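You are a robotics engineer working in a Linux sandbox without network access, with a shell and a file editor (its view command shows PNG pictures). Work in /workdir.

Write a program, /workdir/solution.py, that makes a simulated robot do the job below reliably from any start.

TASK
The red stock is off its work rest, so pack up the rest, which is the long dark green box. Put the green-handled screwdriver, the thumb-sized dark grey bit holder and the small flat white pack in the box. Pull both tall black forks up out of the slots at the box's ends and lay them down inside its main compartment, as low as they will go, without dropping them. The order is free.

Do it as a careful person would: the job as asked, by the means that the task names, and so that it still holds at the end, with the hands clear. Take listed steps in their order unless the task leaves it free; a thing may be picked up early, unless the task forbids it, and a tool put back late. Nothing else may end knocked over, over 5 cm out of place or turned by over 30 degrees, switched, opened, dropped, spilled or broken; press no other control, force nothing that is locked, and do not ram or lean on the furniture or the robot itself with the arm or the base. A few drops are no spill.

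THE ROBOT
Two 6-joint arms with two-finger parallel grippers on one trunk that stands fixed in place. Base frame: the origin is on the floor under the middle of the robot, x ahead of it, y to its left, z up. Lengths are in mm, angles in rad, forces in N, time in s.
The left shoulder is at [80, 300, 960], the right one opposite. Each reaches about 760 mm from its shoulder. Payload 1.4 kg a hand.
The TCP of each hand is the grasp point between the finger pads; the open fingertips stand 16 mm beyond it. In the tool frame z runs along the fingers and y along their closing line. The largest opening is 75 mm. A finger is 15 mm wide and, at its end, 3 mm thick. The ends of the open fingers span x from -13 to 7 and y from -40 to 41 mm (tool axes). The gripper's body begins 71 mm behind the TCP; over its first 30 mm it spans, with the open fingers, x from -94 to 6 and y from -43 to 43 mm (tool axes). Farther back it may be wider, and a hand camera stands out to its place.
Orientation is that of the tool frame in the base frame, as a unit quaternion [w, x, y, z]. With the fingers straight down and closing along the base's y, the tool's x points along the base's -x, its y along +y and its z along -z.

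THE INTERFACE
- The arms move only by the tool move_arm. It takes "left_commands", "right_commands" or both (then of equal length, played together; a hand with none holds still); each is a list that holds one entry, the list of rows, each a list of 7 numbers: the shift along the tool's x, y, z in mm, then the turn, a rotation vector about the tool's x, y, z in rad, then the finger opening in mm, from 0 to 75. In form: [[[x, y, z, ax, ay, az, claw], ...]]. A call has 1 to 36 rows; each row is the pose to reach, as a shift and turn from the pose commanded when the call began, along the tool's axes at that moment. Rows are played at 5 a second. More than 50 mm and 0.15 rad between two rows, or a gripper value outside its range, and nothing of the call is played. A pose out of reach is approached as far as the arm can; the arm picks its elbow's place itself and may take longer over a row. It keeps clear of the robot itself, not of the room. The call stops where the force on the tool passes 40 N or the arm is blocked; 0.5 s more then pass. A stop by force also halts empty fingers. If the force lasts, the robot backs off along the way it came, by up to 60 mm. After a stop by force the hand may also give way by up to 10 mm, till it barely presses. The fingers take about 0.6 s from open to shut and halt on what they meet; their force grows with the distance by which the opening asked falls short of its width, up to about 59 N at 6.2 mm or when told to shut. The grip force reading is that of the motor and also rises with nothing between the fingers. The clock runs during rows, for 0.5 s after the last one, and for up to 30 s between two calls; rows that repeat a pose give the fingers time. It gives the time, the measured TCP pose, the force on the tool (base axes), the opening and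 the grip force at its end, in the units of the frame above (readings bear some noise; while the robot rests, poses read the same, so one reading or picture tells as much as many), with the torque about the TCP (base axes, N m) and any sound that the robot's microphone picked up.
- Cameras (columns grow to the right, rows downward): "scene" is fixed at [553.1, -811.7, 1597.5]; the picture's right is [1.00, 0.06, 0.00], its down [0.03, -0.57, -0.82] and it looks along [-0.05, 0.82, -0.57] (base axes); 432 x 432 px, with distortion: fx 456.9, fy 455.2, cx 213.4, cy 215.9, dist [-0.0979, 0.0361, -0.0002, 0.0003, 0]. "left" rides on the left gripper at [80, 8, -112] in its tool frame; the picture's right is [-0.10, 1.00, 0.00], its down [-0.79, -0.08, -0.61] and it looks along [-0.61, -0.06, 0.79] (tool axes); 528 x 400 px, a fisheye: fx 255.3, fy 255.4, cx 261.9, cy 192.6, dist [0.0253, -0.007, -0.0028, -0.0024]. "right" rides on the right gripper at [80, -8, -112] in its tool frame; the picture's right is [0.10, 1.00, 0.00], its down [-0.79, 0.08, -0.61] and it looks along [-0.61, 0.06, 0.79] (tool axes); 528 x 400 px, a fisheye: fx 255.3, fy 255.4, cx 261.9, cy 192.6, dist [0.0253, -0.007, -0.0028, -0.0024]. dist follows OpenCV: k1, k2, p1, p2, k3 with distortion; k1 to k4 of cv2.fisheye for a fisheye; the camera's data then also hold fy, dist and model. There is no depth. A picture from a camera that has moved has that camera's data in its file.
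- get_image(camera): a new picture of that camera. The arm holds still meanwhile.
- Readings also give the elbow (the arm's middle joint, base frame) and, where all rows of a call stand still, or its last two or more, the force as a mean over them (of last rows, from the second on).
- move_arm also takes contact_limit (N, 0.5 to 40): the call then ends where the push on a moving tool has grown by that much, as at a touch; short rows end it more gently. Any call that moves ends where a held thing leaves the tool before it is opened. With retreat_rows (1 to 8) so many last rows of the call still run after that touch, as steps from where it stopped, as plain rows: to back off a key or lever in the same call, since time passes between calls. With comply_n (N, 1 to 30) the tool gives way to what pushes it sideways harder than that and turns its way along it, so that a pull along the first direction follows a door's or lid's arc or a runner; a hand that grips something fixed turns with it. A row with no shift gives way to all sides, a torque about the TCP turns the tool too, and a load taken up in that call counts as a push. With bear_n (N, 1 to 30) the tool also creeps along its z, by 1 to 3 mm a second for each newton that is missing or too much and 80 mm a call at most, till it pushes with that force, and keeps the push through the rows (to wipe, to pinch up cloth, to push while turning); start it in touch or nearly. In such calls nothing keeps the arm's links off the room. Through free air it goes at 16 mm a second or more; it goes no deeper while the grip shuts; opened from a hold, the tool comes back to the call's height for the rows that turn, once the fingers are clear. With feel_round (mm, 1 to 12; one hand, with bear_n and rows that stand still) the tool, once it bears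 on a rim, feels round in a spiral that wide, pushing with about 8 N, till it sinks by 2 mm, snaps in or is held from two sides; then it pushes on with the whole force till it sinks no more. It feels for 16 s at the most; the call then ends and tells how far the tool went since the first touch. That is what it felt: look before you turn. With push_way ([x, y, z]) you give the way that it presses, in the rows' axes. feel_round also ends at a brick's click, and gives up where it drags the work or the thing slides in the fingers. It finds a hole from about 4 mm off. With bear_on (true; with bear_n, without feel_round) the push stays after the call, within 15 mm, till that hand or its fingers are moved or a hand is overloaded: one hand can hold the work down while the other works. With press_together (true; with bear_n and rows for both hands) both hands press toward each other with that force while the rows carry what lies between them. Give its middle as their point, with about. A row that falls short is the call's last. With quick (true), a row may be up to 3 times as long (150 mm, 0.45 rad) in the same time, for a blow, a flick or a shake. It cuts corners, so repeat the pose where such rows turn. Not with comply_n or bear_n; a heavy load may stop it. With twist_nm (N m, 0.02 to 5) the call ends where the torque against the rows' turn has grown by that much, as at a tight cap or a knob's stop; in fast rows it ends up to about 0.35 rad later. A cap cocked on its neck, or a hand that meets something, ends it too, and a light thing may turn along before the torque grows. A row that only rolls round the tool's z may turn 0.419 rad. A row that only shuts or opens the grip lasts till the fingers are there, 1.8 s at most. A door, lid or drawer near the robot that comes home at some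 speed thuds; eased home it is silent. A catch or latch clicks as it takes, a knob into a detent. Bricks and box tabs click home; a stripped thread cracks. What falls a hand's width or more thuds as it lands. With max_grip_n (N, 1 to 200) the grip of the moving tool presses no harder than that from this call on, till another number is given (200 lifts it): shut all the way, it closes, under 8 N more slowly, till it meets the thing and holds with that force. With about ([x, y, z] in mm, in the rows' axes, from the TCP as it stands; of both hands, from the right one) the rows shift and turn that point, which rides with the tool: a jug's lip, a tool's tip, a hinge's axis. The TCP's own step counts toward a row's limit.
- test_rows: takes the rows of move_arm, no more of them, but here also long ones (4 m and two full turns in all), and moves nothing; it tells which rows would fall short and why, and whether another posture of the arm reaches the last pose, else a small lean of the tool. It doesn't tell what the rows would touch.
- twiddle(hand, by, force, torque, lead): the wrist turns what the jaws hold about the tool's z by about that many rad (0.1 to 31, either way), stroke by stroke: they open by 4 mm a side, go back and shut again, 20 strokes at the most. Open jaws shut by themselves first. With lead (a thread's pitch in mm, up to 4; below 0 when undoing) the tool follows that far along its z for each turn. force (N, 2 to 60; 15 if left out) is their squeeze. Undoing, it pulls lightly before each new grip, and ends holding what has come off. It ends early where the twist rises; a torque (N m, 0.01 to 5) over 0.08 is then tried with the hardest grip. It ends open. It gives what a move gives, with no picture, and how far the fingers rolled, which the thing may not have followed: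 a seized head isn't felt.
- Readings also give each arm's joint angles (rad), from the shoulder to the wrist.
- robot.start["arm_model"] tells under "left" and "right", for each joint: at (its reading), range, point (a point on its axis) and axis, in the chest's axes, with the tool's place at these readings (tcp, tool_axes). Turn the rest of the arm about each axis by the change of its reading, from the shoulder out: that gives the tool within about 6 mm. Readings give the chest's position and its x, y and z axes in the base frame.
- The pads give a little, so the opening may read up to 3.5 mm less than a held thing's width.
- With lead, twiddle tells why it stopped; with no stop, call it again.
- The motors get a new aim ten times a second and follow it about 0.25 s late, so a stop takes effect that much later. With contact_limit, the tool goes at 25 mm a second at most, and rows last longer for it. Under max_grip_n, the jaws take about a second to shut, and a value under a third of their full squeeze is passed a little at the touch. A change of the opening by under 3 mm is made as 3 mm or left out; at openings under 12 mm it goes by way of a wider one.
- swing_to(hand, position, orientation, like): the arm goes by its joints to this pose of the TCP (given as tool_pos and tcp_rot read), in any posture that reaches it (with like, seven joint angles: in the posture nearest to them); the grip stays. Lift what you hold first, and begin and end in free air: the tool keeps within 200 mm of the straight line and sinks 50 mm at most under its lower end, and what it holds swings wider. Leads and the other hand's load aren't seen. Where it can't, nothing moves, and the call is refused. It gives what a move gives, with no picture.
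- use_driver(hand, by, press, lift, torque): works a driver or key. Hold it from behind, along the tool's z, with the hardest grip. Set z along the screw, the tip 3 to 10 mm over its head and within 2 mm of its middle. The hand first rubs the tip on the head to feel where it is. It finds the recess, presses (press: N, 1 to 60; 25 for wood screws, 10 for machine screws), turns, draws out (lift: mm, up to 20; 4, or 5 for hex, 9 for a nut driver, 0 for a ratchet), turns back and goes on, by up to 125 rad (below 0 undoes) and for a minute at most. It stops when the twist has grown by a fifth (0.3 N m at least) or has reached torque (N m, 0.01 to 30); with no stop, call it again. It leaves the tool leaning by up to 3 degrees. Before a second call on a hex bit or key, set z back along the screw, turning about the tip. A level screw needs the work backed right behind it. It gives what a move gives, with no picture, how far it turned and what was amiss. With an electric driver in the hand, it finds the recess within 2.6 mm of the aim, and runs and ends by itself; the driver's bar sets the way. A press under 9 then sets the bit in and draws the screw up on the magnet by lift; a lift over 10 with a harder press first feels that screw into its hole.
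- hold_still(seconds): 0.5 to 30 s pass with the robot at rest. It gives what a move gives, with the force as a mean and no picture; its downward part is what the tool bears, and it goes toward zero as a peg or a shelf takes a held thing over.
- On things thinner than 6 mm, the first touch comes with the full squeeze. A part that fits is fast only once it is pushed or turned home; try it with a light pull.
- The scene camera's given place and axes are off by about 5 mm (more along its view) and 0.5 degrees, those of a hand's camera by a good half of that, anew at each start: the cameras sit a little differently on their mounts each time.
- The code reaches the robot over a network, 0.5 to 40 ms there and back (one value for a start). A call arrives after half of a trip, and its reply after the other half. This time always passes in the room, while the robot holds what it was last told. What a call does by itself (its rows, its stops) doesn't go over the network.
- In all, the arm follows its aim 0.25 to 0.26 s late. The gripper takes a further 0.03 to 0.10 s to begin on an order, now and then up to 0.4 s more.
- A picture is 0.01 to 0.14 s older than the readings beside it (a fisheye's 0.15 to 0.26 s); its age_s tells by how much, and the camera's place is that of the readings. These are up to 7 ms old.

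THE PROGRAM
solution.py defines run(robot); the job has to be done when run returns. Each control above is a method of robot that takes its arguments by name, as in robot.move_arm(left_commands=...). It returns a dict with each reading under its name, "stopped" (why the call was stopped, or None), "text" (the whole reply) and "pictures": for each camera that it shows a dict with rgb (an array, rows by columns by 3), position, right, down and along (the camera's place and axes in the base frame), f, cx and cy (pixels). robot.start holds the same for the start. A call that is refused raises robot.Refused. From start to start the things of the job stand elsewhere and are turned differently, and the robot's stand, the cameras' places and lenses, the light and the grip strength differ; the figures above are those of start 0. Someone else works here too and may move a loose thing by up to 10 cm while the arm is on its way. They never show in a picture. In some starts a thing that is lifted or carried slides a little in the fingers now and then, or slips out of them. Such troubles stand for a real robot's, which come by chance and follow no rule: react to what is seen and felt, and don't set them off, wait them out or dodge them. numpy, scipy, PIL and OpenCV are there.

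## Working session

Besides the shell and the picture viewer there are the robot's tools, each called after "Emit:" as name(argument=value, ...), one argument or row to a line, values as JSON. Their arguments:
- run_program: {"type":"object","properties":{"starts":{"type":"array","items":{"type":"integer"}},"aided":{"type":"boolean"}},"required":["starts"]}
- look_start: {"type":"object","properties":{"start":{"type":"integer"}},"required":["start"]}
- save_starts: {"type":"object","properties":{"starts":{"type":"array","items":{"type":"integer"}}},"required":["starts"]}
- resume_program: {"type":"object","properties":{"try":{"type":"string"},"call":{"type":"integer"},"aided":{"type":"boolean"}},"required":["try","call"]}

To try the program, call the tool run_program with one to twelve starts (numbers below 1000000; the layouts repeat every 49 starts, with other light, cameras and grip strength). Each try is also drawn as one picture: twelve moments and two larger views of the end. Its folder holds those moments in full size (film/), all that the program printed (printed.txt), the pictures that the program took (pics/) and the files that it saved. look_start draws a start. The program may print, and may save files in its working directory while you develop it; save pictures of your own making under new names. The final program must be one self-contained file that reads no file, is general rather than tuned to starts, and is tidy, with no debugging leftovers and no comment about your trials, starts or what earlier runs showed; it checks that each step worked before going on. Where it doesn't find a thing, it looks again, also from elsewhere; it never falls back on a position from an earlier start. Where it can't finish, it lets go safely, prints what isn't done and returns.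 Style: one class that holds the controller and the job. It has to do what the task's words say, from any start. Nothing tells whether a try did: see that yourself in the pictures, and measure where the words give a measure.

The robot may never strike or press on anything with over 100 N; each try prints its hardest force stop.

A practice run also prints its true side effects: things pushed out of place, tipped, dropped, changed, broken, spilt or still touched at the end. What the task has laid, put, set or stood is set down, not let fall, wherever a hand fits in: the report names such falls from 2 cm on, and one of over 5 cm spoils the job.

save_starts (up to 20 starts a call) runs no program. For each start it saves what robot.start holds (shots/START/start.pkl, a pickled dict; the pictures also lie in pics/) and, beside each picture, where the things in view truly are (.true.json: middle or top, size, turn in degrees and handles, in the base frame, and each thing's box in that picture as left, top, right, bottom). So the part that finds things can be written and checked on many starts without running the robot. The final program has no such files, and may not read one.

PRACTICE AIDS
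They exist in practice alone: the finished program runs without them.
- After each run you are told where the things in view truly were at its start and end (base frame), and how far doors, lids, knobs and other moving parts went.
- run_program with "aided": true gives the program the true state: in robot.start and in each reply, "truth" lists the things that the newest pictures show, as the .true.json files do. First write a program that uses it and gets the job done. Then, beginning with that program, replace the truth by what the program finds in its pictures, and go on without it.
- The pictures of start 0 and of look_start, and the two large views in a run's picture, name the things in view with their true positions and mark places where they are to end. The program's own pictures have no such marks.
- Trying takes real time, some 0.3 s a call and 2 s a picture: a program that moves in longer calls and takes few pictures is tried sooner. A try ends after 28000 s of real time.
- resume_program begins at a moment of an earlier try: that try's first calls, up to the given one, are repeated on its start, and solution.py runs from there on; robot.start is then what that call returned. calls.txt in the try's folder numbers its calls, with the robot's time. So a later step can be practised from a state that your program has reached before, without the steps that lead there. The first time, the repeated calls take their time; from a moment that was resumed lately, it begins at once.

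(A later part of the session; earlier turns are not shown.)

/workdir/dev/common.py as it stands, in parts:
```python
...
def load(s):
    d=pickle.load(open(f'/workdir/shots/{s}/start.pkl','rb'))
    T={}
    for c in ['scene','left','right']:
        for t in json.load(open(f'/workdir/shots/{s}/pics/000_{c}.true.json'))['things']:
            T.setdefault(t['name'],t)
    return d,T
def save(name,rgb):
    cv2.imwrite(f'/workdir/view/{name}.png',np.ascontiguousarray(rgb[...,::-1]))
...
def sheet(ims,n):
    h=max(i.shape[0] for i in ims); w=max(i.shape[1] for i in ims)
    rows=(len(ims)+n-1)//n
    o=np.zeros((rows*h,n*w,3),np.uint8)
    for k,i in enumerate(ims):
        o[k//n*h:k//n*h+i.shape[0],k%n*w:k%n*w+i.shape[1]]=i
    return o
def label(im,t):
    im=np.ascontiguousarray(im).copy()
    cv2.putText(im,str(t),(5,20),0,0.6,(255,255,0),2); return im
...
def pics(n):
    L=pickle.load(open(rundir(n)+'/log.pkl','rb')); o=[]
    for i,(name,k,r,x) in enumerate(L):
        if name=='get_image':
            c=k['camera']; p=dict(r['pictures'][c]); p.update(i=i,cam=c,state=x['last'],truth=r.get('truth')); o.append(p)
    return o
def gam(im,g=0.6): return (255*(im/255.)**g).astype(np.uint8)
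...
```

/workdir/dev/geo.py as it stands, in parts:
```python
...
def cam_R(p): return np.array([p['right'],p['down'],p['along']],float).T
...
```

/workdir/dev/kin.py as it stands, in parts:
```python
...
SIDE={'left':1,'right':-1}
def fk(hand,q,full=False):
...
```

```bash
cd /workdir/dev; cat ba.py al.py explore3.py
```

```text
from common import *
from geo import *
from scipy.optimize import least_squares
from scipy.sparse import lil_matrix
import sys
def handmask(c):
    m=np.zeros((400,528),np.uint8); cv2.circle(m,(262,193),290,255,-1)
    poly={'left':[(200,162),(210,175),(213,298),(266,298),(266,274),(328,268),(320,155),(332,153),(412,230),(432,275),(388,345),(345,385),(345,400),(200,400),(150,340),(108,275)],
          'right':[(192,143),(202,152),(190,266),(257,274),(257,300),(314,300),(314,160),(332,155),(426,270),(376,340),(325,400),(175,400),(122,345),(76,268),(105,222)]}[c]
    cv2.fillPoly(m,[np.array(poly)],0); return m
def feats(p):
    g=cv2.cvtColor(gam(p['rgb'],0.7),cv2.COLOR_RGB2GRAY); g=up(g,2)
    m=None if p['cam']=='scene' else cv2.resize(handmask(p['cam']),None,fx=2,fy=2)
    k,d=cv2.SIFT_create(3000,contrastThreshold=0.015).detectAndCompute(g,m)
    d=np.sqrt(d/d.sum(1,keepdims=True))
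    uv=(np.array([x.pt for x in k])+0.5)/2-0.5-0.125
    return uv,d
def build(P):
    F=[feats(p) for p in P]; V=[rays(p,f[0]) for p,f in zip(P,F)]
    par={}
    def find(a):
        while par.setdefault(a,a)!=a: a=par[a]
        return a
    for i in range(len(P)):
        for j in range(i):
            b=np.array(P[i]['position'])-P[j]['position']
            if np.linalg.norm(b)<15: continue
            S=F[i][1]@F[j][1].T
            o=np.argsort(-S,1)[:,:2]; a=np.arange(len(S))
            d1=np.sqrt(np.maximum(2-2*S[a,o[:,0]],0)); d2=np.sqrt(np.maximum(2-2*S[a,o[:,1]],0))
            ok=(d1<0.8*d2)&(S.argmax(0)[o[:,0]]==a)
            a=a[ok]; c=o[ok,0]
            if len(a)<15: continue
            n=np.cross(b,V[j][c]); n/=np.linalg.norm(n,axis=1,keepdims=True)
            ok=abs((n*V[i][a]).sum(1))<0.16; a=a[ok]; c=c[ok]
            if len(a)<15: continue
            u=V[i][a]@cam_R(P[i]); v=V[j][c]@cam_R(P[j])
            E,inl=cv2.findEssentialMat(u[:,:2]/u[:,2:],v[:,:2]/v[:,2:],np.eye(3),cv2.RANSAC,0.999,0.005)
            if E is None or inl.sum()<14: continue
            for x,y in zip(a[inl[:,0]>0],c[inl[:,0]>0]): par[find((i,x))]=find((j,y))
    T={}
    for k in list(par): T.setdefault(find(k),[]).append(k)
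    obs=[];n=0
    for t in T.values():
        if len(set(i for i,_ in t))<len(t) or len(t)<3: continue
        obs+= [(i,n,*F[i][0][x]) for i,x in t]; n+=1
    return np.array(obs)
def solve(P,obs,known=None,iters=25):
    ci=obs[:,0].astype(int); pi=obs[:,1].astype(int); N=pi.max()+1; M=len(P)
    R0=np.array([Rot.from_matrix(cam_R(p)).as_matrix() for p in P]); t0=np.array([p['position'] for p in P],float)
    b=np.zeros((len(obs),3))
    for i,p in enumerate(P): b[ci==i]=rays(p,obs[ci==i,2:4],np.eye(3))
    R=R0.copy(); t=t0.copy()
    w=np.einsum('nij,nj->ni',R[ci],b); X=np.zeros((N,3)); np.add.at(X,pi,t[ci]+w*700); X/=np.bincount(pi)[:,None]
    sig=np.array([[0.009]*3+[6]*3 if p['cam']=='scene' else [0.06]*3+[8]*3 for p in P])
    e1=np.cross(b,[0,1,0]); e1/=np.linalg.norm(e1,axis=1,keepdims=True); e2=np.cross(b,e1); B=np.stack([e1,e2],1)
    for it in range(iters):
        sc=max(0.002,0.05*0.7**it)
        d=X[pi]-t[ci]; L=np.linalg.norm(d,axis=1); u=d/L[:,None]
        Bw=np.einsum('nij,nkj->nki',R[ci],B)
        r=np.einsum('nki,ni->nk',Bw,u)
        W=1/(1+(r**2).sum(1)/sc**2)/sc**2
        JX=(Bw-r[...,None]*u[:,None])/L[:,None,None]
        Jc=np.concatenate([np.cross(Bw,u[:,None]),-JX],2)
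        U=np.zeros((M,6,6)); np.add.at(U,ci,np.einsum('n,nki,nkj->nij',W,Jc,Jc)); gc=np.zeros((M,6)); np.add.at(gc,ci,np.einsum('n,nki,nk->ni',W,Jc,r))
        Vv=np.zeros((N,3,3)); np.add.at(Vv,pi,np.einsum('n,nki,nkj->nij',W,JX,JX)); gx=np.zeros((N,3)); np.add.at(gx,pi,np.einsum('n,nki,nk->ni',W,JX,r))
        Vv+=np.eye(3)/300**2
        if known:
            for k,(x,s) in known.items(): Vv[k]+=np.diag(1/np.array(s,float)**2); gx[k]+=(X[k]-x)/np.array(s,float)**2
        dev=np.c_[Rot.from_matrix(R@R0.transpose(0,2,1)).as_rotvec(),t-t0]
        U+=np.eye(6)*(1/sig**2)[:,None]; gc+=dev/sig**2
        Wm=np.zeros((M,6,N,3)); Wm[ci,:,pi,:]=np.einsum('n,nki,nkj->nij',W,Jc,JX)
        Vi=np.linalg.inv(Vv); Y=np.einsum('ainj,njk->aink',Wm,Vi).reshape(6*M,-1); Wm=Wm.reshape(6*M,-1)
        from scipy.linalg import block_diag
        S=block_diag(*U)-Y@Wm.T; dc=-np.linalg.solve(S,gc.ravel()-Y@gx.ravel())
        dx=-np.einsum('nij,nj->ni',Vi,gx+(Wm.T@dc).reshape(-1,3)); dc=dc.reshape(-1,6)
        if it<3: dc*=0
        R=Rot.from_rotvec(dc[:,:3]).as_matrix()@R; t+=dc[:,3:]; X+=dx
    err=np.linalg.norm(r,axis=1)*255
    print('obs',len(obs),'pts',N,'median px',np.median(err),'inl',(err<1).mean())
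    return R,t,X,err
if __name__=='__main__':
    n=int(sys.argv[1]); A=pics(n); P=[p for p in A if p['cam']!='scene' and p['i']<60]
    obs=build(P); R,t,X,err=solve(P,obs)
    pickle.dump((P,obs,R,t,X,err),open(f'ba{n}.pkl','wb'))
    np.set_printoptions(precision=1,suppress=True)
    for i,p in enumerate(P):
        print(p['i'],p['cam'],((obs[:,0]==i)&(err<1)).sum(),np.degrees(Rot.from_matrix(R[i]@cam_R(p).T).as_rotvec()),t[i]-p['position'],np.round(np.degrees(p['state'][p['cam']+'_joint angles'])))
from ba import *
np.set_printoptions(precision=1,suppress=True)
P,obs,R,t,X,err=pickle.load(open('ba6.pkl','rb'))
pi=obs[:,1].astype(int); good=np.bincount(pi,err<0.7)>=3
good&=np.bincount(pi,err>2)==0
G=X[good]; C=np.array([630,-40,930.])
def tr(v,G): return (G-C)@Rot.from_rotvec(v[:3]).as_matrix().T*(1+v[6])+C+v[3:6]
def cyl(Y,c,yaw,r,L):
    a=np.array([np.cos(yaw),np.sin(yaw),0]); d=Y-c; s=d@a
    return np.where(abs(s)<L,np.linalg.norm(d-s[:,None]*a,axis=1)-r,99)
def res(v,parts=False):
    Y=tr(v,G)
    D=np.array([np.where((abs(Y[:,0]-630)<100)&(abs(Y[:,1]+40)<230),Y[:,2]-912,99),
      cyl(Y,np.array([634,76,942.4]),np.radians(87),30.5,75),cyl(Y,np.array([648,-43,938]),np.radians(26),26,70),
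      np.where((abs(Y[:,0]-628)<60)&(Y[:,2]>1020)&(Y[:,2]<1185),Y[:,1]+287.5,99),np.where((abs(Y[:,0]-628)<60)&(Y[:,2]>1020)&(Y[:,2]<1185),Y[:,1]-200.5,99)])
    if parts: return D
    return D[abs(D).argmin(0),np.arange(len(Y))]
v=np.array([0,0.05,0,0,0,-17,0.])
for sc in (8,4,2,1):
    m=abs(res(v))<4*sc
    v=least_squares(lambda v:np.clip(res(v)[m],-30,30),v,loss='cauchy',f_scale=sc,x_scale=[.01,.01,.01,1,1,1,.01]).x
    print(np.degrees(v[:3]),v[3:6],v[6]*100)
D=res(v,True)
for d in D: m=abs(d)<6; print(m.sum(),np.percentile(d[m],[10,50,90]) if m.any() else '')
Q=Rot.from_rotvec(v[:3]).as_matrix(); R=Q@R; t=tr(v,t); X=tr(v,X)
pickle.dump((P,R,t,X[good]),open('al6.pkl','wb'))
from kin import *
for i,p in enumerate(P):
    h=p['cam']; dR=R[i]@cam_R(p).T; tp=np.array(p['state'][h+'_tool_pos'])
    print(p['i'],h,np.degrees(Rot.from_matrix(dR).as_rotvec()),'tcp',t[i]+dR@(tp-p['position'])-tp)
o=[]
for i,p in enumerate(P):
    if p['i'] in (9,14,21,40,44,47):
        p=dict(p); p['rgb']=gam(p['rgb'],0.5)*(handmask(p['cam'])[...,None]>0)
        im=plane_view(p,[500,260,912],[0.5,0,0],[0,-0.5,0],520,1200,R[i],t[i]); o.append(im)
o=np.array(o).astype(float); w=(o.sum(-1,keepdims=True)>30)
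def grid(im,x0,y0,sx,sy,step=20):
    im=np.ascontiguousarray(im).copy()
    for x in range(-400,1300,step):
        u=int((x-x0)/sx)
        if 0<=u<im.shape[1]: im[::4,u]=(255,0,0); cv2.putText(im,str(x),(u+1,10),0,0.35,(255,255,0))
        u=int((x-y0)/sy)
        if 0<=u<im.shape[0]: im[u,::4]=(255,0,0); cv2.putText(im,str(x),(0,u-1),0,0.35,(255,255,0))
    return im
a=o[4].copy(); a[700:]=o[1][700:]
save('b',sheet([grid(x.astype(np.uint8),-130,300,.5,-.5) for x in [(o*w).sum(0)/np.maximum(w.sum(0),1),a,o[5]]],3))
def run(robot):
    b=Bot(robot)
    try:
      for h in SIDE:
        s=SIDE[h]
        b.line(h,b.cmd[h][0]*[1,1,0]+[-20,0,990]) if b.cmd[h][0][2]<1000 else 0
        b.joint(h,*aim(h,[330,300*s,1100],30,0))
        p,R=aim(h,[530,130+80*s-(100 if s<0 else 0)*1.2,1080],45,0)
        b.joint(h,p,R,hold=0); b.pic(h); b.call('hold_still',seconds=1); b.pic(h)
        for d in ([0,0,30],[0,0,-30],[0,30,0],[0,-30,0],[20,0,0],[-30,0,0]):
            b.line(h,p+d,hold=2); b.pic(h); b.line(h,p,hold=2); b.pic(h)
        for r in (rz(0.4),rz(-0.4),rx(0.3),rx(-0.3),ry(0.15),ry(-0.15)):
            if margin(ik(h,p,R@r))>0.05:
                b.line(h,p,R@r,hold=2); b.pic(h); b.line(h,p,R,hold=2); b.pic(h)
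        b.joint(h,*aim(h,[330,300*s,1100],30,0)); b.pic(h)
    finally: b.dump()
```

```bash
cd /workdir/dev; ls ../runs; sed -i "s/ and p\['i'\]<60\]/]/" ba.py; time python3 ba.py 8; cat fit2d.py | head -40
```

```text
003_start13
005_start0
006_start0
007_start14
008_start14
obs 32893 pts 3859 median px 0.2758340488103582 inl 0.8388410908095948
4 left 713 [ 4.6 -1.2 -4.5] [-6.4  0.7 -0.1] [11. 17.  0. 71. 48. 90.  0.]
6 left 734 [ 4.6 -1.4 -4.7] [-3.9 -1.  -1.1] [11. 17.  0. 71. 48. 90.  0.]
8 left 697 [ 4.7 -1.5 -4.6] [-4.6 -0.8 -2.2] [11. 19.  0. 60. 55. 90.  0.]
10 left 722 [ 4.6 -1.4 -4.8] [-3.7 -1.1 -1.1] [11. 18.  0. 70. 48. 90.  0.]
12 left 514 [ 4.6 -1.4 -4.8] [-3.  -1.4  0. ] [11. 16.  0. 79. 40. 90.  0.]
14 left 763 [ 4.7 -1.5 -4.6] [-3.8 -1.2 -1.1] [11. 16.  0. 72. 46. 90.  0.]
16 left 709 [ 4.6 -1.4 -4.8] [-3.9 -3.8 -1.4] [ 7. 16.  0. 72. 47. 87. -3.]
18 left 722 [ 4.7 -1.5 -4.7] [-3.7 -1.2 -0.9] [11. 17.  0. 71. 47. 90. -0.]
20 left 790 [ 4.8 -1.5 -4.7] [-3.4  0.3 -0.6] [15. 18.  0. 69. 47. 93.  3.]
22 left 694 [ 4.7 -1.4 -5. ] [-3.8 -2.8 -0.8] [11. 18.  0. 70. 47. 91.  0.]
24 left 715 [ 4.8 -1.5 -4.8] [-5.1 -2.3 -0.5] [10. 21.  0. 64. 48. 90. -0.]
26 left 691 [ 4.6 -1.4 -4.8] [-3.7 -1.1 -1. ] [11. 18.  0. 70. 48. 90. -0.]
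28 left 724 [ 4.6 -1.4 -4.8] [-2.  -1.  -1.6] [12. 11.  0. 79. 46. 90.  0.]
30 left 765 [ 4.7 -1.5 -4.9] [-4.  -2.7 -0.7] [11. 17.  0. 71. 47. 90.  0.]
32 left 394 [ 4.6 -1.4 -4.7] [-0.3 -4.2  3.2] [ 13.  17.   0.  72.  47.  92. -21.]
34 left 736 [ 4.8 -1.5 -5. ] [-3.7 -2.7 -0.8] [11. 17.  0. 71. 47. 90. -0.]
36 left 453 [ 4.7 -1.4 -4.9] [-8.3 -1.5 -5.3] [ 9. 17.  0. 72. 47. 89. 21.]
38 left 759 [ 4.7 -1.5 -4.7] [-3.8 -1.4 -0.9] [11. 17.  0. 71. 47. 90.  0.]
40 left 492 [ 3.9 -3.4 -4.5] [-1.1 -4.6 -4.4] [ 4. 19.  0. 69. 48. 68. -5.]
42 left 730 [ 4.6 -1.4 -4.8] [-3.2 -1.2 -0.9] [11. 18.  0. 71. 47. 90. -0.]
44 left 605 [ 5.1  0.5 -4.6] [-6.8 -0.2  2.9] [ 18.  19.   0.  70.  48. 112.   5.]
46 left 697 [ 4.7 -1.4 -4.9] [-3.9 -2.6 -1. ] [11. 18.  0. 71. 47. 90.  0.]
48 left 626 [ 4.  -1.3 -5.6] [-4.1 -2.2 -1.2] [11. 27.  0. 52. 65. 90.  0.]
50 left 724 [ 4.7 -1.4 -4.9] [-3.9 -2.5 -1.2] [11. 18.  0. 70. 47. 90.  0.]
52 left 604 [ 5.3 -1.5 -4.2] [-3.5 -2.2 -0.9] [11. 10.  0. 85. 32. 90.  0.]
54 left 803 [ 4.7 -1.6 -4.8] [-3.5 -2.5 -1. ] [11. 17.  0. 72. 47. 90.  0.]
56 left 268 [ 3.  -0.8 -6.1] [ 0.9 -4.5 -7.7] [  0. -12.   0.  89.  72.  90.  -0.]
60 right 466 [-3.5  2.   0.2] [ 1.6 -0.6  1.5] [26. 29.  0. 53. 53. 90.  0.]
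62 right 463 [-3.4  1.7  0.4] [3.4 0.9 1.4] [26. 29.  0. 53. 53. 90.  0.]
64 right 384 [-3.4  1.7  0.4] [ 1.8  0.6 -0.6] [26. 35.  0. 36. 64. 90.  0.]
66 right 443 [-3.3  1.7  0.4] [4.1 1.  1.6] [26. 30.  0. 53. 53. 90.  0.]
68 right 298 [-3.4  1.8  0.4] [4.7 0.7 2.9] [26. 28.  0. 64. 45. 90.  0.]
70 right 444 [-3.4  1.6  0.4] [3.3 1.1 1.6] [26. 28.  0. 54. 52. 90.  0.]
72 right 412 [-3.6  1.5  0.5] [ 3.4 -1.   1. ] [29. 34.  0. 45. 55. 92.  2.]
74 right 413 [-3.4  1.8  0.7] [2.9 2.2 1.2] [26. 30.  0. 53. 53. 90.  0.]
76 right 429 [-3.2  1.9  0.7] [2.7 4.3 2.1] [23. 27.  0. 58. 51. 88. -2.]
78 right 489 [-3.4  1.7  0.5] [3.4 1.  1.5] [26. 28.  0. 54. 52. 90. -0.]
80 right 428 [-3.4  1.7  0.7] [1.2 2.7 1.5] [25. 35.  0. 44. 55. 90. -1.]
82 right 441 [-3.4  1.8  0.5] [3.7 0.8 1.1] [26. 30.  0. 53. 53. 90. -0.]
84 right 424 [-3.5  1.7  0.5] [5.4 0.8 0.9] [28. 22.  0. 64. 49. 91.  1.]
86 right 458 [-3.4  1.7  0.7] [2.8 2.6 1.9] [26. 29.  0. 54. 52. 91.  0.]
88 right 293 [-3.4  1.7  0.6] [ 4.   0.5 -0.6] [24. 29.  0. 55. 51. 89. 21.]
90 right 464 [-3.4  1.7  0.5] [3.5 0.9 1.6] [26. 29.  0. 54. 52. 90.  0.]
92 right 207 [-3.4  1.7  0.5] [2.4 3.4 1.7] [ 28.  29.   0.  55.  52.  91. -21.]
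94 right 443 [-3.4  1.7  0.8] [2.8 2.5 1.4] [26. 29.  0. 54. 52. 91. -0.]
96 right 353 [-3.9  1.7  0.6] [ 5.6 -1.3  1.7] [ 32.  31.   0.  52.  53. 111.   5.]
98 right 420 [-3.4  1.7  0.7] [3.2 2.3 1.3] [26. 30.  0. 54. 52. 90.  0.]
100 right 255 [-2.9  1.6  0.5] [1.  5.5 2.3] [20. 31.  0. 51. 54. 69. -5.]
102 right 445 [-3.4  1.8  0.5] [3.5 0.7 1.3] [26. 30.  0. 54. 52. 90. -0.]
104 right 314 [-3.4  1.8  0.4] [4.3 0.9 1.2] [26. 20.  0. 72. 34. 90. -0.]
106 right 477 [-3.4  1.7  0.5] [3.3 1.4 1.5] [26. 29.  0. 54. 52. 90. -0.]
108 right 85 [-1.3  2.3  1. ] [13.3 14.4 -2. ] [  0. -12.   0.  90.  72.  90.  -0.]
from common import *
from scipy.ndimage import distance_transform_edt as edt, map_coordinates as mc
NAR=[(0,0),(54,0),(56,55),(52,112),(47,116),(47,140),(39,146),(39,158),(51,169),(47,195),(52,225),(50,231),(25,231),(17,172),(0,135)]
WID=[(0,0),(54,0),(56,55),(55,150),(46,170),(52,185),(55,218),(36,218),(23,171),(0,131)]
def poly(h): h=np.array(h,float); return np.r_[h,h[-2:0:-1]*[-1,1]]
def dense(p): return np.concatenate([np.linspace(a,b,int(np.linalg.norm(b-a)/4)+1,endpoint=False) for a,b in zip(p,np.roll(p,-1,0))])
F=np.zeros((640,300),np.uint8)
def fp(p,v): cv2.fillPoly(F,[np.round((np.array(p)+[150,320])*8).astype(np.int32)],v,shift=3)
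def rect(c,yaw,l0,l1,r):
    a=np.array([np.cos(yaw),np.sin(yaw)]); n=np.array([-a[1],a[0]]); return [c+a*s+n*t for s,t in ((l0,-r),(l1,-r),(l1,r),(l0,r))]
fp([(-98,-250),(-80,-270),(80,-270),(98,-250),(98,250),(80,268),(-80,268),(-98,250)],1)
fp([(-68,-238),(63,-238),(63,-300),(-68,-300)],0);fp([(-65,233),(63,233),(63,300),(-65,300)],0)
for x in (-67,55): fp([(x,-224),(x+8,-224),(x+8,-300),(x,-300)],0); fp([(x,195),(x+8,195),(x+8,300),(x,300)],0)
fp(rect(np.array([18,-3]),np.radians(26),-52,76,26),0); fp(rect(np.array([4,116]),np.radians(87),-69,69,30.5),0);fp(rect(np.array([4,116]),np.radians(87),-88,0,8),0);fp(rect(np.array([76,131]),np.radians(90),-55,55,25),0)
D=edt(F)-edt(1-F)
ims=[]
for name,h in (('nar',NAR),('wid',WID)):
    p=poly(h)-[0,110]; d=dense(p); res=[]
    for yaw in range(0,360,2):
        c,s=np.cos(np.radians(yaw)),np.sin(np.radians(yaw)); Q=d@np.array([[c,s],[-s,c]])
        g=np.mgrid[-50:51:2,-190:-60:2].reshape(2,-1).T
        W=(g[:,None]+Q+[150,320]).round().astype(int); v=D[np.clip(W[...,1],0,639),np.clip(W[...,0],0,299)].min(1); k=v.argmax(); res.append((v[k],yaw,*g[k]))
    res=np.array(res); pk=[r for i,r in enumerate(res) if r[0]>=res[(i+np.arange(-8,9))%180,0].max()]
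    pk.sort(key=lambda r:-r[0]); print(name,np.round(pk,1))
    for r in pk[:4]:
        im=np.dstack([F*200]*3).copy(); c,s=np.cos(np.radians(r[1])),np.sin(np.radians(r[1]))
        cv2.polylines(im,[(p@np.array([[c,s],[-s,c]])+r[2:]+[150,320]).astype(np.int32)],True,(255,0,0)); ims.append(label(im[::-1][200:],f'{name} {r[0]:.0f}'))
save('a',sheet(ims,4))
real	2m8.359s
user	3m35.391s
sys	0m6.274s
```

```bash
cd /workdir/dev; cat dq.py; python3 al.py | tail -40
```

```text
from ba import *
from kin import *
np.set_printoptions(precision=1,suppress=True,linewidth=200)
P,R,t,X=pickle.load(open('al6.pkl','rb'))
for i,p in enumerate(P):
    h=p['cam']; q=np.array(p['state'][h+'_joint angles'])[[0,1,3,4,5,6]]
    tp=np.array(p['state'][h+'_tool_pos']); tR=quat_R(p['state'][h+'_tcp_rot'])
    f=fk(h,q)
    dR=R[i]@cam_R(p).T; T=t[i]+dR@(tp-p['position']); TR=dR@tR
    def res(d):
        a,b=fk(h,q+d); return np.r_[(a-T)/1.5,Rot.from_matrix(b@TR.T).as_rotvec()/0.003,d/0.1]
    s=least_squares(res,np.zeros(6))
    print(p['i'],h[0],np.degrees(q).round(),'dq',np.degrees(s.x),'read-fk',tp-f[0],np.degrees(Rot.from_matrix(tR@f[1].T).as_rotvec()),'cam',tR.T@(p['position']-tp))
[0.4 2.7 2.5] [ -5.5   5.  -16.3] -1.2148678348685351
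[0.6 2.6 0.8] [ -8.8   5.8 -16.4] -1.0180188598993938
[0.6 2.5 0.4] [ -9.6   5.6 -16.4] -0.9023829083534716
[0.6 2.5 0.2] [ -9.8   4.9 -16.5] -0.5670788830037368
52 [-1.9  0.1  1.9]
67 [-1.8 -0.   0.9]
16 [-2.8 -0.   2.8]
12 [-5.7 -2.5  1.8]
8 [-2.7 -0.7  0.9]
2 right [ 1.3  3.9 -2.7] tcp [  5.2   7.8 -14.4]
5 right [-1.3  3.9 -2.6] tcp [  4.3  -2.  -11.7]
7 right [-0.8  4.1 -2.3] tcp [  2.7   0.7 -14.2]
9 right [-0.5  4.8 -2.5] tcp [  5.9  -5.1 -20.3]
12 right [-1.5  6.8 -2.6] tcp [ -7.5 -11.9 -34.3]
14 right [ 0.2  2.9 -2.5] tcp [ 5.9 -4.4 -8.8]
16 right [-0.6  4.6 -2.3] tcp [ -8.4  -9.1 -25.4]
19 right [-1.1  5.5 -2.1] tcp [ -8.4  -5.  -24. ]
21 right [-1.3  4.5 -2.3] tcp [ -1.   -9.6 -22.7]
23 right [-0.6  4.2 -2.2] tcp [  3.9   0.3 -16.3]
26 right [ 1.6  4.2 -2.1] tcp [  5.5   7.  -19.2]
28 right [ 4.   5.2 -1.6] tcp [  0.3  10.1 -24. ]
30 right [ 1.4  3.9 -2.7] tcp [  5.2   8.1 -14.6]
33 left [-1.9  0.8  1.6] tcp [-5.4 -3.2 -1.7]
35 left [-0.7  1.5  1.8] tcp [-5.   2.1 -1. ]
37 left [-0.7  1.8  1.3] tcp [-5.6  3.2 -4.7]
40 left [-1.1  1.8  1. ] tcp [-5.4 -4.   1. ]
42 left [-1.3  1.3  0.9] tcp [-2.5 -3.1 -2.7]
44 left [-0.6  1.8  1.2] tcp [-1.1  7.9 -6. ]
47 left [-0.2  2.5  0.8] tcp [-1.6  6.8 -6.9]
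49 left [-0.7  1.9  0.8] tcp [-6.7  0.4 -6.9]
51 left [-1.6  1.4  0.5] tcp [-6.5 -2.5 -5.8]
54 left [-2.5  1.5  0.6] tcp [-0.8 -0.8 -2.8]
56 left [-2.   0.8  1.6] tcp [-5.3 -3.4 -1.9]
58 left [-0.2  2.5  1.3] tcp [ 1.6  5.2 -3.1]
```

```bash
cd /workdir/dev; cat > errfit.py <<'E'
from ba import *
from kin import *
np.set_printoptions(precision=1,suppress=True,linewidth=200)
def axes(h,q):
    s=SIDE[h]; p,R,(sh,el,w4,w5),(R2,R3,R4,R5)=fk(h,q,True)
    A=np.array([[0,0,-s],R2[:,1],R2[:,1],R2[:,1],s*R4[:,0],s*R5[:,2]]); P=np.array([[60,300*s,960],sh,el,w4,w5,w5])
    com=[(sh+el)/2,(el+w4)/2,(w4+w5)/2,w5,p+R@[-30,0,-100]]; m=[1.5,1.0,0.4,0.4,0.7]
    tau=np.zeros(6)
    for j in range(1,6):
        for k in range(j-1,5): tau[j]+=A[j]@np.cross(com[k]-P[j],[0,0,-9.81*m[k]])/1000
    return A,P,tau
def run(P,R,t,gauge,sag=True):
    Q=[np.array(p['state'][p['cam']+'_joint angles'])[[0,1,3,4,5,6]] for p in P]
    TAU=[axes(p['cam'],q)[2] for p,q in zip(P,Q)]
    def res(v,show=False):
        o=[]
        for i,p in enumerate(P):
            h=p['cam']; w=v[:18] if h=='left' else v[18:36]
            a0,b0=fk(h,Q[i]); c=b0.T@(p['position']-a0); C=b0.T@cam_R(p)
            a,b=fk(h,Q[i]+w[:6]+w[12:18]*TAU[i]*sag)
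            Rc=b@Rot.from_rotvec(w[6:9]).as_matrix()@C; tc=a+b@(c+w[9:12])
            G=Rot.from_rotvec(v[36:39]).as_matrix(); Rt=G@R[i]; tt=G@(t[i]-[630,0,930])*(1+v[42])+[630,0,930]+v[39:42]
            e=np.r_[np.degrees(Rot.from_matrix(Rt@Rc.T).as_rotvec()),tt-tc]
            if show: print(p['i'],h[0],np.degrees(Q[i]).round(),'tau',TAU[i][1:],e)
            o.append(e/[.2,.2,.2,1.5,1.5,1.5])
        sg=np.r_[[.05]*6,[.005]*3,[2.5]*3,[1e-6,.005,.005,.02,.02,.02]]
        return np.r_[np.ravel(o),v/np.r_[sg,sg,[.01*gauge]*3,[4*gauge]*3,.02]]
    v=least_squares(res,np.zeros(43),loss='soft_l1',x_scale='jac').x
    res(v,True)
    for w in (v[:18],v[18:36]): print('off',np.degrees(w[:6]),'mount',np.degrees(w[6:9]),w[9:12],'sag deg/Nm',np.round(np.degrees(w[12:]),2).tolist())
    print('gauge',np.degrees(v[36:39]),v[39:42],v[42]*100)
P,R,t,X=pickle.load(open('al6.pkl','rb')); run(P,R,t,1)
P,obs,R,t,X,err=pickle.load(open('ba8.pkl','rb')); run(P[:-1],R,t,10)
E
python3 errfit.py
```

```text
2 r [ -6. -12.  90.  73.  90.  -0.] tau [3.3 5.1 0.6 0.  0. ] [-0.1 -0.1 -0.2  1.2  0.4 -1.8]
5 r [22. 19. 59. 76. 90.  0.] tau [ 7.8  5.   0.5  0.  -0. ] [-0.1  0.  -0.1  1.4 -1.8  1.9]
7 r [19. 32. 40. 75. 90.  0.] tau [ 9.3  4.9  0.7 -0.   0. ] [-0.1  0.   0.1  1.1  0.7  1.9]
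9 r [11. 31. 50. 65. 87. 85.] tau [ 9.7  5.3  0.8  0.1 -0.1] [-0.   0.2  0.1  0.5  1.2 -1.7]
12 r [ 17.  46.  27.  74. 111.  92.] tau [11.1  5.   0.8 -0.1 -0.1] [ -0.4   3.2  -0.1  -7.5  -1.7 -13.6]
14 r [ 7. 38. 41. 66. 87. 95.] tau [10.5  5.3  0.8  0.1 -0.1] [ 0.3 -1.8  0.1 -1.2  2.   9.3]
16 r [ 23.  46.  26.  70.  93. -85.] tau [11.1  5.1  0.8 -0.1  0.1] [ 0.2 -0.  -0.  -4.7 -4.7 -1.3]
19 r [ 21.  44.  31.  70.  69. -91.] tau [11.   5.1  0.8  0.1  0.1] [-0.2  0.1  0.  -3.3 -0.  -0.4]
21 r [ 32.  41.  40.  60.  93. -96.] tau [11.   5.5  0.9 -0.1  0.1] [ 0.2  0.  -0.   0.3 -1.9  1.9]
23 r [21. 17. 52. 72. 90. -1.] tau [ 7.3  4.8  0.8 -0.   0. ] [ 0.1 -0.1  0.2  0.7 -0.5  1.6]
26 r [ 0. -2. 79. 54. 90. -0.] tau [ 5.1  5.4  1.  -0.   0. ] [ 0.2 -0.1  0.1  1.   1.5 -0.7]
28 r [-23.  -8.  96.  47.  53. -97.] tau [4.6 5.7 1.  0.1 0.1] [-0.1  0.2  0.   0.2 -0.5  0.5]
30 r [ -7. -12.  90.  72.  89.  -0.] tau [ 3.3  5.1  0.6  0.  -0. ] [-0.  -0.1 -0.1  1.1  0.5 -2. ]
33 l [  0. -12.  90.  73.  90.  -0.] tau [ 3.2  5.   0.6 -0.   0. ] [-0.2 -0.   0.1 -0.3  2.4  0.4]
35 l [22. 21. 62. 75. 90. -0.] tau [ 8.   5.1  0.4  0.  -0. ] [ 0.1 -0.   0.2  0.4  0.5  0.1]
37 l [27. 36. 35. 73. 90. -0.] tau [ 9.8  4.9  0.7 -0.   0. ] [ 0.1 -0.1  0.1  0.9 -0.3  0.1]
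40 l [18. 43. 31. 71. 87. 85.] tau [10.8  5.1  0.8  0.1 -0.1] [ 0.1 -0.  -0.2 -1.2 -1.4  2.2]
42 l [ 24.  42.  35.  67. 111. 101.] tau [10.9  5.3  0.8 -0.1 -0.1] [-0.   0.  -0.   0.1 -0.1  0.8]
44 l [ 31.  44.  32.  65.  94. -86.] tau [11.1  5.3  0.9 -0.1  0.1] [ 0.1 -0.   0.1  0.2  0.7 -0.8]
47 l [ 28.  44.  35.  58.  69. -91.] tau [11.3  5.4  1.   0.1  0.1] [ 0.1 -0.  -0.2 -0.9 -1.1 -0.3]
49 l [27. 23. 43. 74. 90. -0.] tau [ 8.   4.7  0.8  0.  -0. ] [ 0.1 -0.  -0.2  0.6 -2.1 -0.8]
51 l [13.  0. 77. 54. 90. -0.] tau [ 5.4  5.4  1.  -0.   0. ] [ 0.  -0.1 -0.2 -0.  -0.1 -0. ]
54 l [-14. -10.  98.  47.  53. -98.] tau [4.3 5.7 1.  0.1 0.1] [-0.3  0.  -0.1  0.4  0.5  0. ]
56 l [ -0. -12.  90.  73.  89.  -0.] tau [ 3.3  5.1  0.6  0.  -0. ] [-0.2 -0.   0.2 -0.2  2.2  0.1]
58 l [ 10.   4.  85.  75.  31. -99.] tau [5.8 5.1 0.4 0.3 0. ] [ 0.1 -0.1  0.3 -0.7  1.6 -0.3]
off [ 0.3 -0.1 -1.   2.1 -1.2  2. ] mount [-0.1  0.1 -0. ] [ 5.1  0.4 -3.4] sag deg/Nm [-0.0, 0.05, 0.02, 0.28, 0.66, 0.35]
off [-1.1  1.8 -0.4  4.5  0.4  2. ] mount [-0.1 -0.5 -0. ] [-1.9  2.9  1.7] sag deg/Nm [-0.0, -0.02, -0.16, 0.59, -0.38, 1.31]
gauge [-0.2  0.8 -0.5] [-8.1 -7.7 -2.5] 1.2902057938005436
4 l [11. 17. 71. 48. 90.  0.] tau [ 8.1  5.7  0.9 -0.  -0. ] [-0.   0.2  0.3 -2.7  2.6  1.1]
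6 l [11. 17. 71. 48. 90.  0.] tau [ 8.1  5.7  0.9 -0.  -0. ] [-0.  -0.   0.2 -0.1  0.7  0.1]
8 l [11. 19. 60. 55. 90.  0.] tau [ 8.2  5.4  0.9  0.  -0. ] [-0.   0.   0.2 -0.   0.6  0.3]
10 l [11. 18. 70. 48. 90.  0.] tau [ 8.3  5.7  0.9 -0.  -0. ] [-0.   0.   0.1  0.2  0.6 -0.3]
12 l [11. 16. 79. 40. 90.  0.] tau [ 8.2  5.8  0.9 -0.  -0. ] [-0.   0.   0.1  0.3  0.6 -0.6]
14 l [11. 16. 72. 46. 90.  0.] tau [ 8.1  5.7  0.9  0.  -0. ] [-0.  -0.   0.1  0.1  0.5  0. ]
16 l [ 7. 16. 72. 47. 87. -3.] tau [8.1 5.7 0.9 0.  0. ] [-0.  -0.  -0.1  0.2 -0.5 -0.2]
18 l [11. 17. 71. 47. 90. -0.] tau [8.1 5.7 0.9 0.  0. ] [-0.  -0.   0.1  0.   0.6  0.2]
20 l [15. 18. 69. 47. 93.  3.] tau [ 8.3  5.7  0.9 -0.   0. ] [ 0.  -0.   0.   0.3  0.4  0.2]
22 l [11. 18. 70. 47. 91.  0.] tau [ 8.3  5.7  0.9 -0.   0. ] [ 0.   0.  -0.1  0.1 -1.2 -0.1]
24 l [10. 21. 64. 48. 90. -0.] tau [ 8.7  5.6  0.9 -0.   0. ] [ 0.  -0.1 -0.1 -0.2 -0.7  0.2]
26 l [11. 18. 70. 48. 90. -0.] tau [ 8.3  5.7  0.9 -0.   0. ] [ 0.   0.   0.1  0.1  0.7 -0.3]
28 l [12. 11. 79. 46. 90.  0.] tau [ 7.3  5.7  0.9 -0.   0. ] [ 0.   0.   0.1  0.5  0.7 -0.1]
30 l [11. 17. 71. 47. 90.  0.] tau [ 8.1  5.7  0.9 -0.   0. ] [-0.  -0.1 -0.1 -0.3 -1.2  0.3]
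32 l [ 13.  17.  72.  47.  92. -21.] tau [ 8.1  5.7  0.9 -0.   0. ] [-0.1  0.   0.1  0.5  0.5  0.3]
34 l [11. 17. 71. 47. 90. -0.] tau [ 8.1  5.7  0.9 -0.   0. ] [ 0.1 -0.  -0.2 -0.  -1.   0.1]
36 l [ 9. 17. 72. 47. 89. 21.] tau [ 8.1  5.7  0.9  0.  -0. ] [ 0.1 -0.  -0.1 -0.7 -0.8 -0.5]
38 l [11. 17. 71. 47. 90.  0.] tau [ 8.1  5.7  0.9  0.  -0. ] [-0.  -0.   0.1  0.   0.4  0.2]
40 l [ 4. 19. 69. 48. 68. -5.] tau [ 8.3  5.6  0.9  0.1 -0. ] [-0.  -0.   0.   0.1  0.  -0.4]
42 l [11. 18. 71. 47. 90. -0.] tau [8.2 5.7 0.9 0.  0. ] [ 0.   0.   0.   0.5  0.6 -0.2]
44 l [ 18.  19.  70.  48. 112.   5.] tau [ 8.3  5.6  0.9 -0.1  0. ] [ 0.   0.  -0.  -0.3 -0.2  0.6]
46 l [11. 18. 71. 47. 90.  0.] tau [ 8.2  5.7  0.9 -0.  -0. ] [ 0.   0.  -0.1 -0.1 -0.9 -0.2]
48 l [11. 27. 52. 65. 90.  0.] tau [ 9.1  5.2  0.8 -0.   0. ] [ 0.  -0.  -0.1  0.  -0.7  0. ]
50 l [11. 18. 70. 47. 90.  0.] tau [ 8.2  5.7  0.9 -0.   0. ] [ 0.   0.  -0.1 -0.1 -0.9 -0.4]
52 l [11. 10. 85. 32. 90.  0.] tau [ 7.4  5.9  1.1 -0.  -0. ] [ 0.1  0.  -0.1 -0.  -0.4 -0.3]
54 l [11. 17. 72. 47. 90.  0.] tau [ 8.1  5.7  0.9 -0.   0. ] [ 0.  -0.2 -0.1  0.3 -0.9  0.1]
56 l [  0. -12.  89.  72.  90.  -0.] tau [ 3.3  5.1  0.6 -0.   0. ] [-0.2 -0.  -0.2 -0.1 -0.3  0.4]
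60 r [26. 29. 53. 53. 90.  0.] tau [ 9.6  5.5  0.9 -0.   0. ] [-0.2  0.3 -0.4 -1.7 -2.2  0.3]
62 r [26. 29. 53. 53. 90.  0.] tau [ 9.6  5.5  0.9 -0.   0. ] [-0.  -0.  -0.1  0.3 -0.7  0.2]
64 r [26. 35. 36. 64. 90.  0.] tau [ 9.9  5.1  0.9 -0.   0. ] [-0.  -0.  -0.1 -0.5 -1.2 -0.1]
66 r [26. 30. 53. 53. 90.  0.] tau [ 9.8  5.5  0.9 -0.   0. ] [ 0.1 -0.1 -0.1  1.  -0.4 -0.2]
68 r [26. 28. 64. 45. 90.  0.] tau [ 9.6  5.7  0.9 -0.   0. ] [ 0.   0.  -0.1  0.7 -0.3 -0.5]
70 r [26. 28. 54. 52. 90.  0.] tau [ 9.5  5.5  0.9 -0.   0. ] [ 0.  -0.1 -0.1  0.2 -0.4  0.6]
72 r [29. 34. 45. 55. 92.  2.] tau [10.1  5.4  0.9 -0.  -0. ] [-0.  -0.   0.   0.3 -0.6  0.3]
74 r [26. 30. 53. 53. 90.  0.] tau [ 9.8  5.5  0.9 -0.   0. ] [-0.   0.   0.1 -0.3  1.1 -0.5]
76 r [23. 27. 58. 51. 88. -2.] tau [9.4 5.6 0.9 0.  0. ] [ 0.   0.   0.1 -0.5  1.1 -0. ]
78 r [26. 28. 54. 52. 90. -0.] tau [9.6 5.5 0.9 0.  0. ] [ 0.  -0.1 -0.   0.2 -0.4  0.4]
80 r [25. 35. 44. 55. 90. -1.] tau [10.2  5.4  0.9  0.   0. ] [-0.  -0.   0.2 -0.9  1.3  0.1]
82 r [26. 30. 53. 53. 90. -0.] tau [ 9.8  5.5  0.9 -0.   0. ] [ 0.   0.1 -0.1  0.4 -0.7 -0.8]
84 r [28. 22. 64. 49. 91.  1.] tau [ 8.8  5.6  0.9 -0.   0. ] [ 0.   0.  -0.   0.5 -0.2 -0.2]
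86 r [26. 29. 54. 52. 91.  0.] tau [ 9.6  5.5  0.9 -0.   0. ] [ 0.  -0.   0.2 -0.4  1.3  0.8]
88 r [24. 29. 55. 51. 89. 21.] tau [ 9.6  5.6  0.9  0.  -0. ] [-0.1 -0.1  0.1 -0.   0.6 -0.7]
90 r [26. 29. 54. 52. 90.  0.] tau [ 9.6  5.5  0.9  0.  -0. ] [ 0.   0.  -0.   0.2 -0.6  0.3]
92 r [ 28.  29.  55.  52.  91. -21.] tau [ 9.7  5.6  0.9 -0.   0. ] [ 0.1  0.1 -0.  -0.1  0.5 -0.3]
94 r [26. 29. 54. 52. 91. -0.] tau [ 9.6  5.5  0.9 -0.   0. ] [-0.  -0.   0.2 -0.4  1.3  0.2]
96 r [ 32.  31.  52.  53. 111.   5.] tau [ 9.8  5.5  0.9 -0.1  0. ] [-0.   0.1  0.1  1.1  0.2  0.5]
98 r [26. 30. 54. 52. 90.  0.] tau [ 9.8  5.6  0.9 -0.   0. ] [-0.   0.   0.2 -0.2  1.2 -0.5]
100 r [20. 31. 51. 54. 69. -5.] tau [ 9.8  5.5  0.9  0.1 -0. ] [ 0.  -0.1  0.  -0.8  1.3  0.3]
102 r [26. 30. 54. 52. 90. -0.] tau [9.7 5.5 0.9 0.  0. ] [ 0.   0.1 -0.   0.3 -0.7 -0.4]
104 r [26. 20. 72. 34. 90. -0.] tau [8.8 5.9 1.1 0.  0. ] [ 0.   0.  -0.1  0.2 -0.4 -0.2]
106 r [26. 29. 54. 52. 90. -0.] tau [ 9.6  5.5  0.9  0.  -0. ] [-0.  -0.  -0.   0.2 -0.1  0.3]
off [ 1.6 -0.3 -0.3  0.9  0.3 -6.9] mount [-0.  -0.1  0. ] [ 2.1  0.3 -0.6] sag deg/Nm [0.0, 0.04, 0.1, 0.15, 0.02, 0.12]
off [-0.9  0.9 -0.6  3.9  0.6 -0.6] mount [-0. -0. -0.] [-0.9  1.4  2.5] sag deg/Nm [-0.0, -0.01, 0.02, 0.17, 0.17, 0.16]
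gauge [ 0.7  1.7 -1.4] [  1.1  -7.3 -18.9] 5.021548235982727
```

```bash
cd /workdir/dev
python3 - <<'E'
from common import *
A={p['i']:p for p in pics(6)}; B={p['i']:p for p in pics(8)}
save('a',sheet([label(gam(x['rgb'],0.7),x['i']) for x in [A[2],A[5],A[9],A[21],A[37],A[44],B[6],B[62],B[108]]],3))
E
```

```text
(no output)
```

View /workdir/view/a.png

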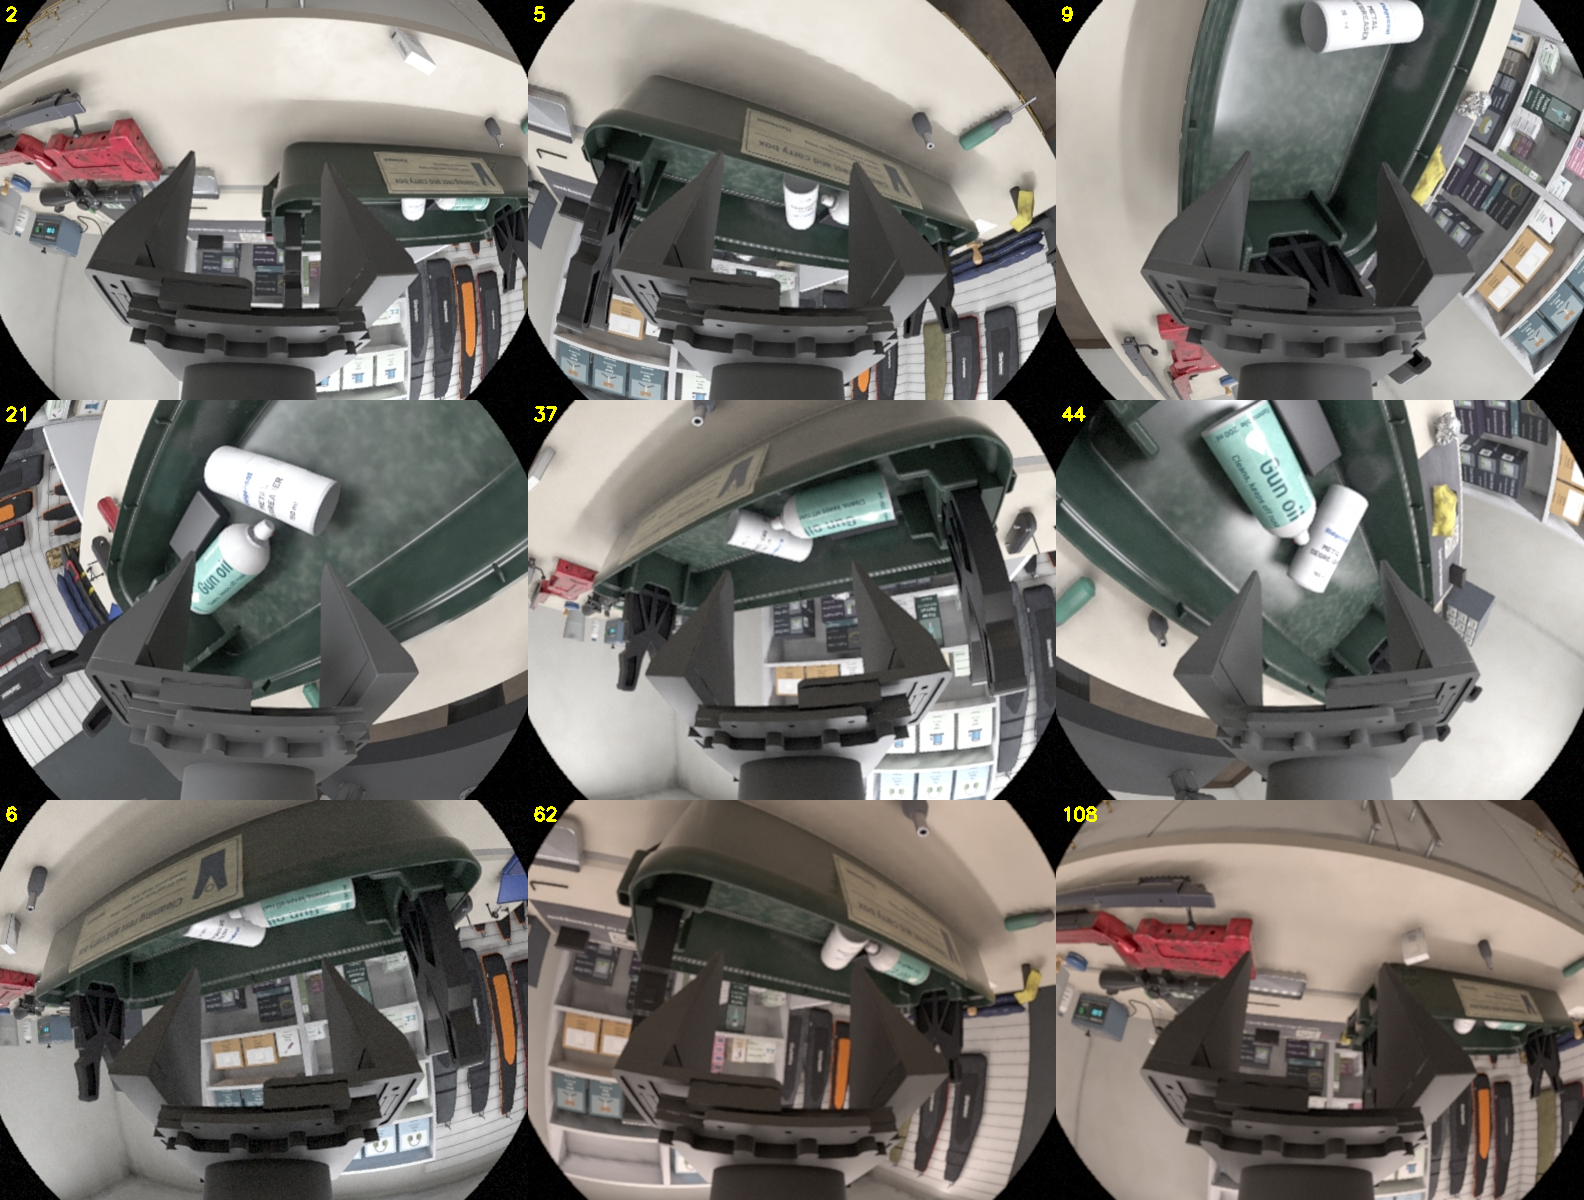

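```bash
cd /workdir/dev; python3 - <<'E'
from common import *
o=[]
for s in [0,1,3,5,8,11,14,17,21,26,33,44]:
    d,T=load(s); o.append(label(d['pictures']['scene']['rgb'],s))
save('a',sheet(o,4))
d,T=load(0)
for k,v in T.items(): print(k,v)
E
```

```text
green hex driver {'name': 'green hex driver', 'centre': [371.0, 136.0, 911.0], 'size': [25.0, 25.0, 142.0], 'yaw': -90.0, 'tilt': 92, 'foot_top_z': [894.0, 928.0], 'box': [138, 222, 191, 234]}
green range box {'name': 'green range box', 'centre': [630.0, -40.0, 957.0], 'size': [619.0, 266.0, 115.0], 'yaw': -90.0, 'tilt': 0, 'foot_top_z': [900.0, 1015.0], 'box': [197, 171, 358, 385]}
grey bit holder {'name': 'grey bit holder', 'centre': [446.0, 32.0, 926.0], 'size': [22.0, 22.0, 52.0], 'yaw': -136.0, 'tilt': 0, 'foot_top_z': [900.0, 952.0], 'box': [184, 238, 193, 259]}
white patch pack {'name': 'white patch pack', 'centre': [338.0, -180.0, 925.0], 'size': [14.0, 36.0, 50.0], 'yaw': -19.0, 'tilt': 0, 'foot_top_z': [900.0, 950.0], 'box': [115, 297, 132, 328]}
narrow rest fork {'name': 'narrow rest fork', 'centre': [628.0, -300.0, 1065.0], 'size': [25.0, 112.0, 231.0], 'yaw': -90.0, 'tilt': 0, 'foot_top_z': [950.0, 1181.0], 'box': [241, 249, 325, 344]}
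wide rest fork {'name': 'wide rest fork', 'centre': [628.0, 213.0, 1059.0], 'size': [25.0, 112.0, 218.0], 'yaw': -90.0, 'tilt': 0, 'foot_top_z': [950.0, 1168.0], 'box': [244, 120, 294, 194]}
yellow rag {'name': 'yellow rag', 'centre': [440.0, 415.0, 946.0], 'corners': [[488.0, 388.0, 972.0], [459.0, 464.0, 901.0], [418.0, 472.0, 909.0], [429.0, 346.0, 933.0]], 'top_z': 993.0, 'own_corners': [[429.0, 346.0, 933.0], [426.0, 465.0, 902.0], [459.0, 464.0, 901.0], [488.0, 388.0, 972.0]], 'lies_open': 0.42, 'box': [187, 151, 215, 179]}
bore solvent bottle {'name': 'bore solvent bottle', 'centre': [450.0, 400.0, 940.0], 'size': [28.0, 28.0, 81.0], 'yaw': -90.0, 'tilt': 0, 'foot_top_z': [900.0, 981.0], 'box': [198, 163, 207, 181]}
top tool unit drawer {'name': 'top tool unit drawer', 'centre': [562.0, 365.0, 779.0], 'handles': [[317.0, 365.0, 797.0]], 'moves': 'slides', 'axis': [-1.0, 0.0, 0.0], 'now': 0.0, 'shut_open': [0.0, 475.0]}
gun oil spray can {'name': 'gun oil spray can', 'centre': [634.0, 76.0, 942.0], 'size': [61.0, 61.0, 138.0], 'yaw': -3.0, 'tilt': 90, 'foot_top_z': [907.0, 977.0], 'box': [255, 207, 282, 256]}
job card {'name': 'job card', 'centre': [622.0, 530.0, 900.0], 'corners': [[663.0, 469.0, 900.0], [657.0, 595.0, 900.0], [581.0, 591.0, 900.0], [587.0, 465.0, 900.0]], 'top_z': 900.0, 'own_corners': [[581.0, 591.0, 900.0], [587.0, 465.0, 900.0], [663.0, 469.0, 900.0], [657.0, 595.0, 900.0]], 'lies_open': 1.0}
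steel parts tray {'name': 'steel parts tray', 'centre': [650.0, -520.0, 909.0], 'size': [150.0, 100.0, 18.0], 'yaw': -94.0, 'tilt': 0, 'foot_top_z': [900.0, 918.0]}
```

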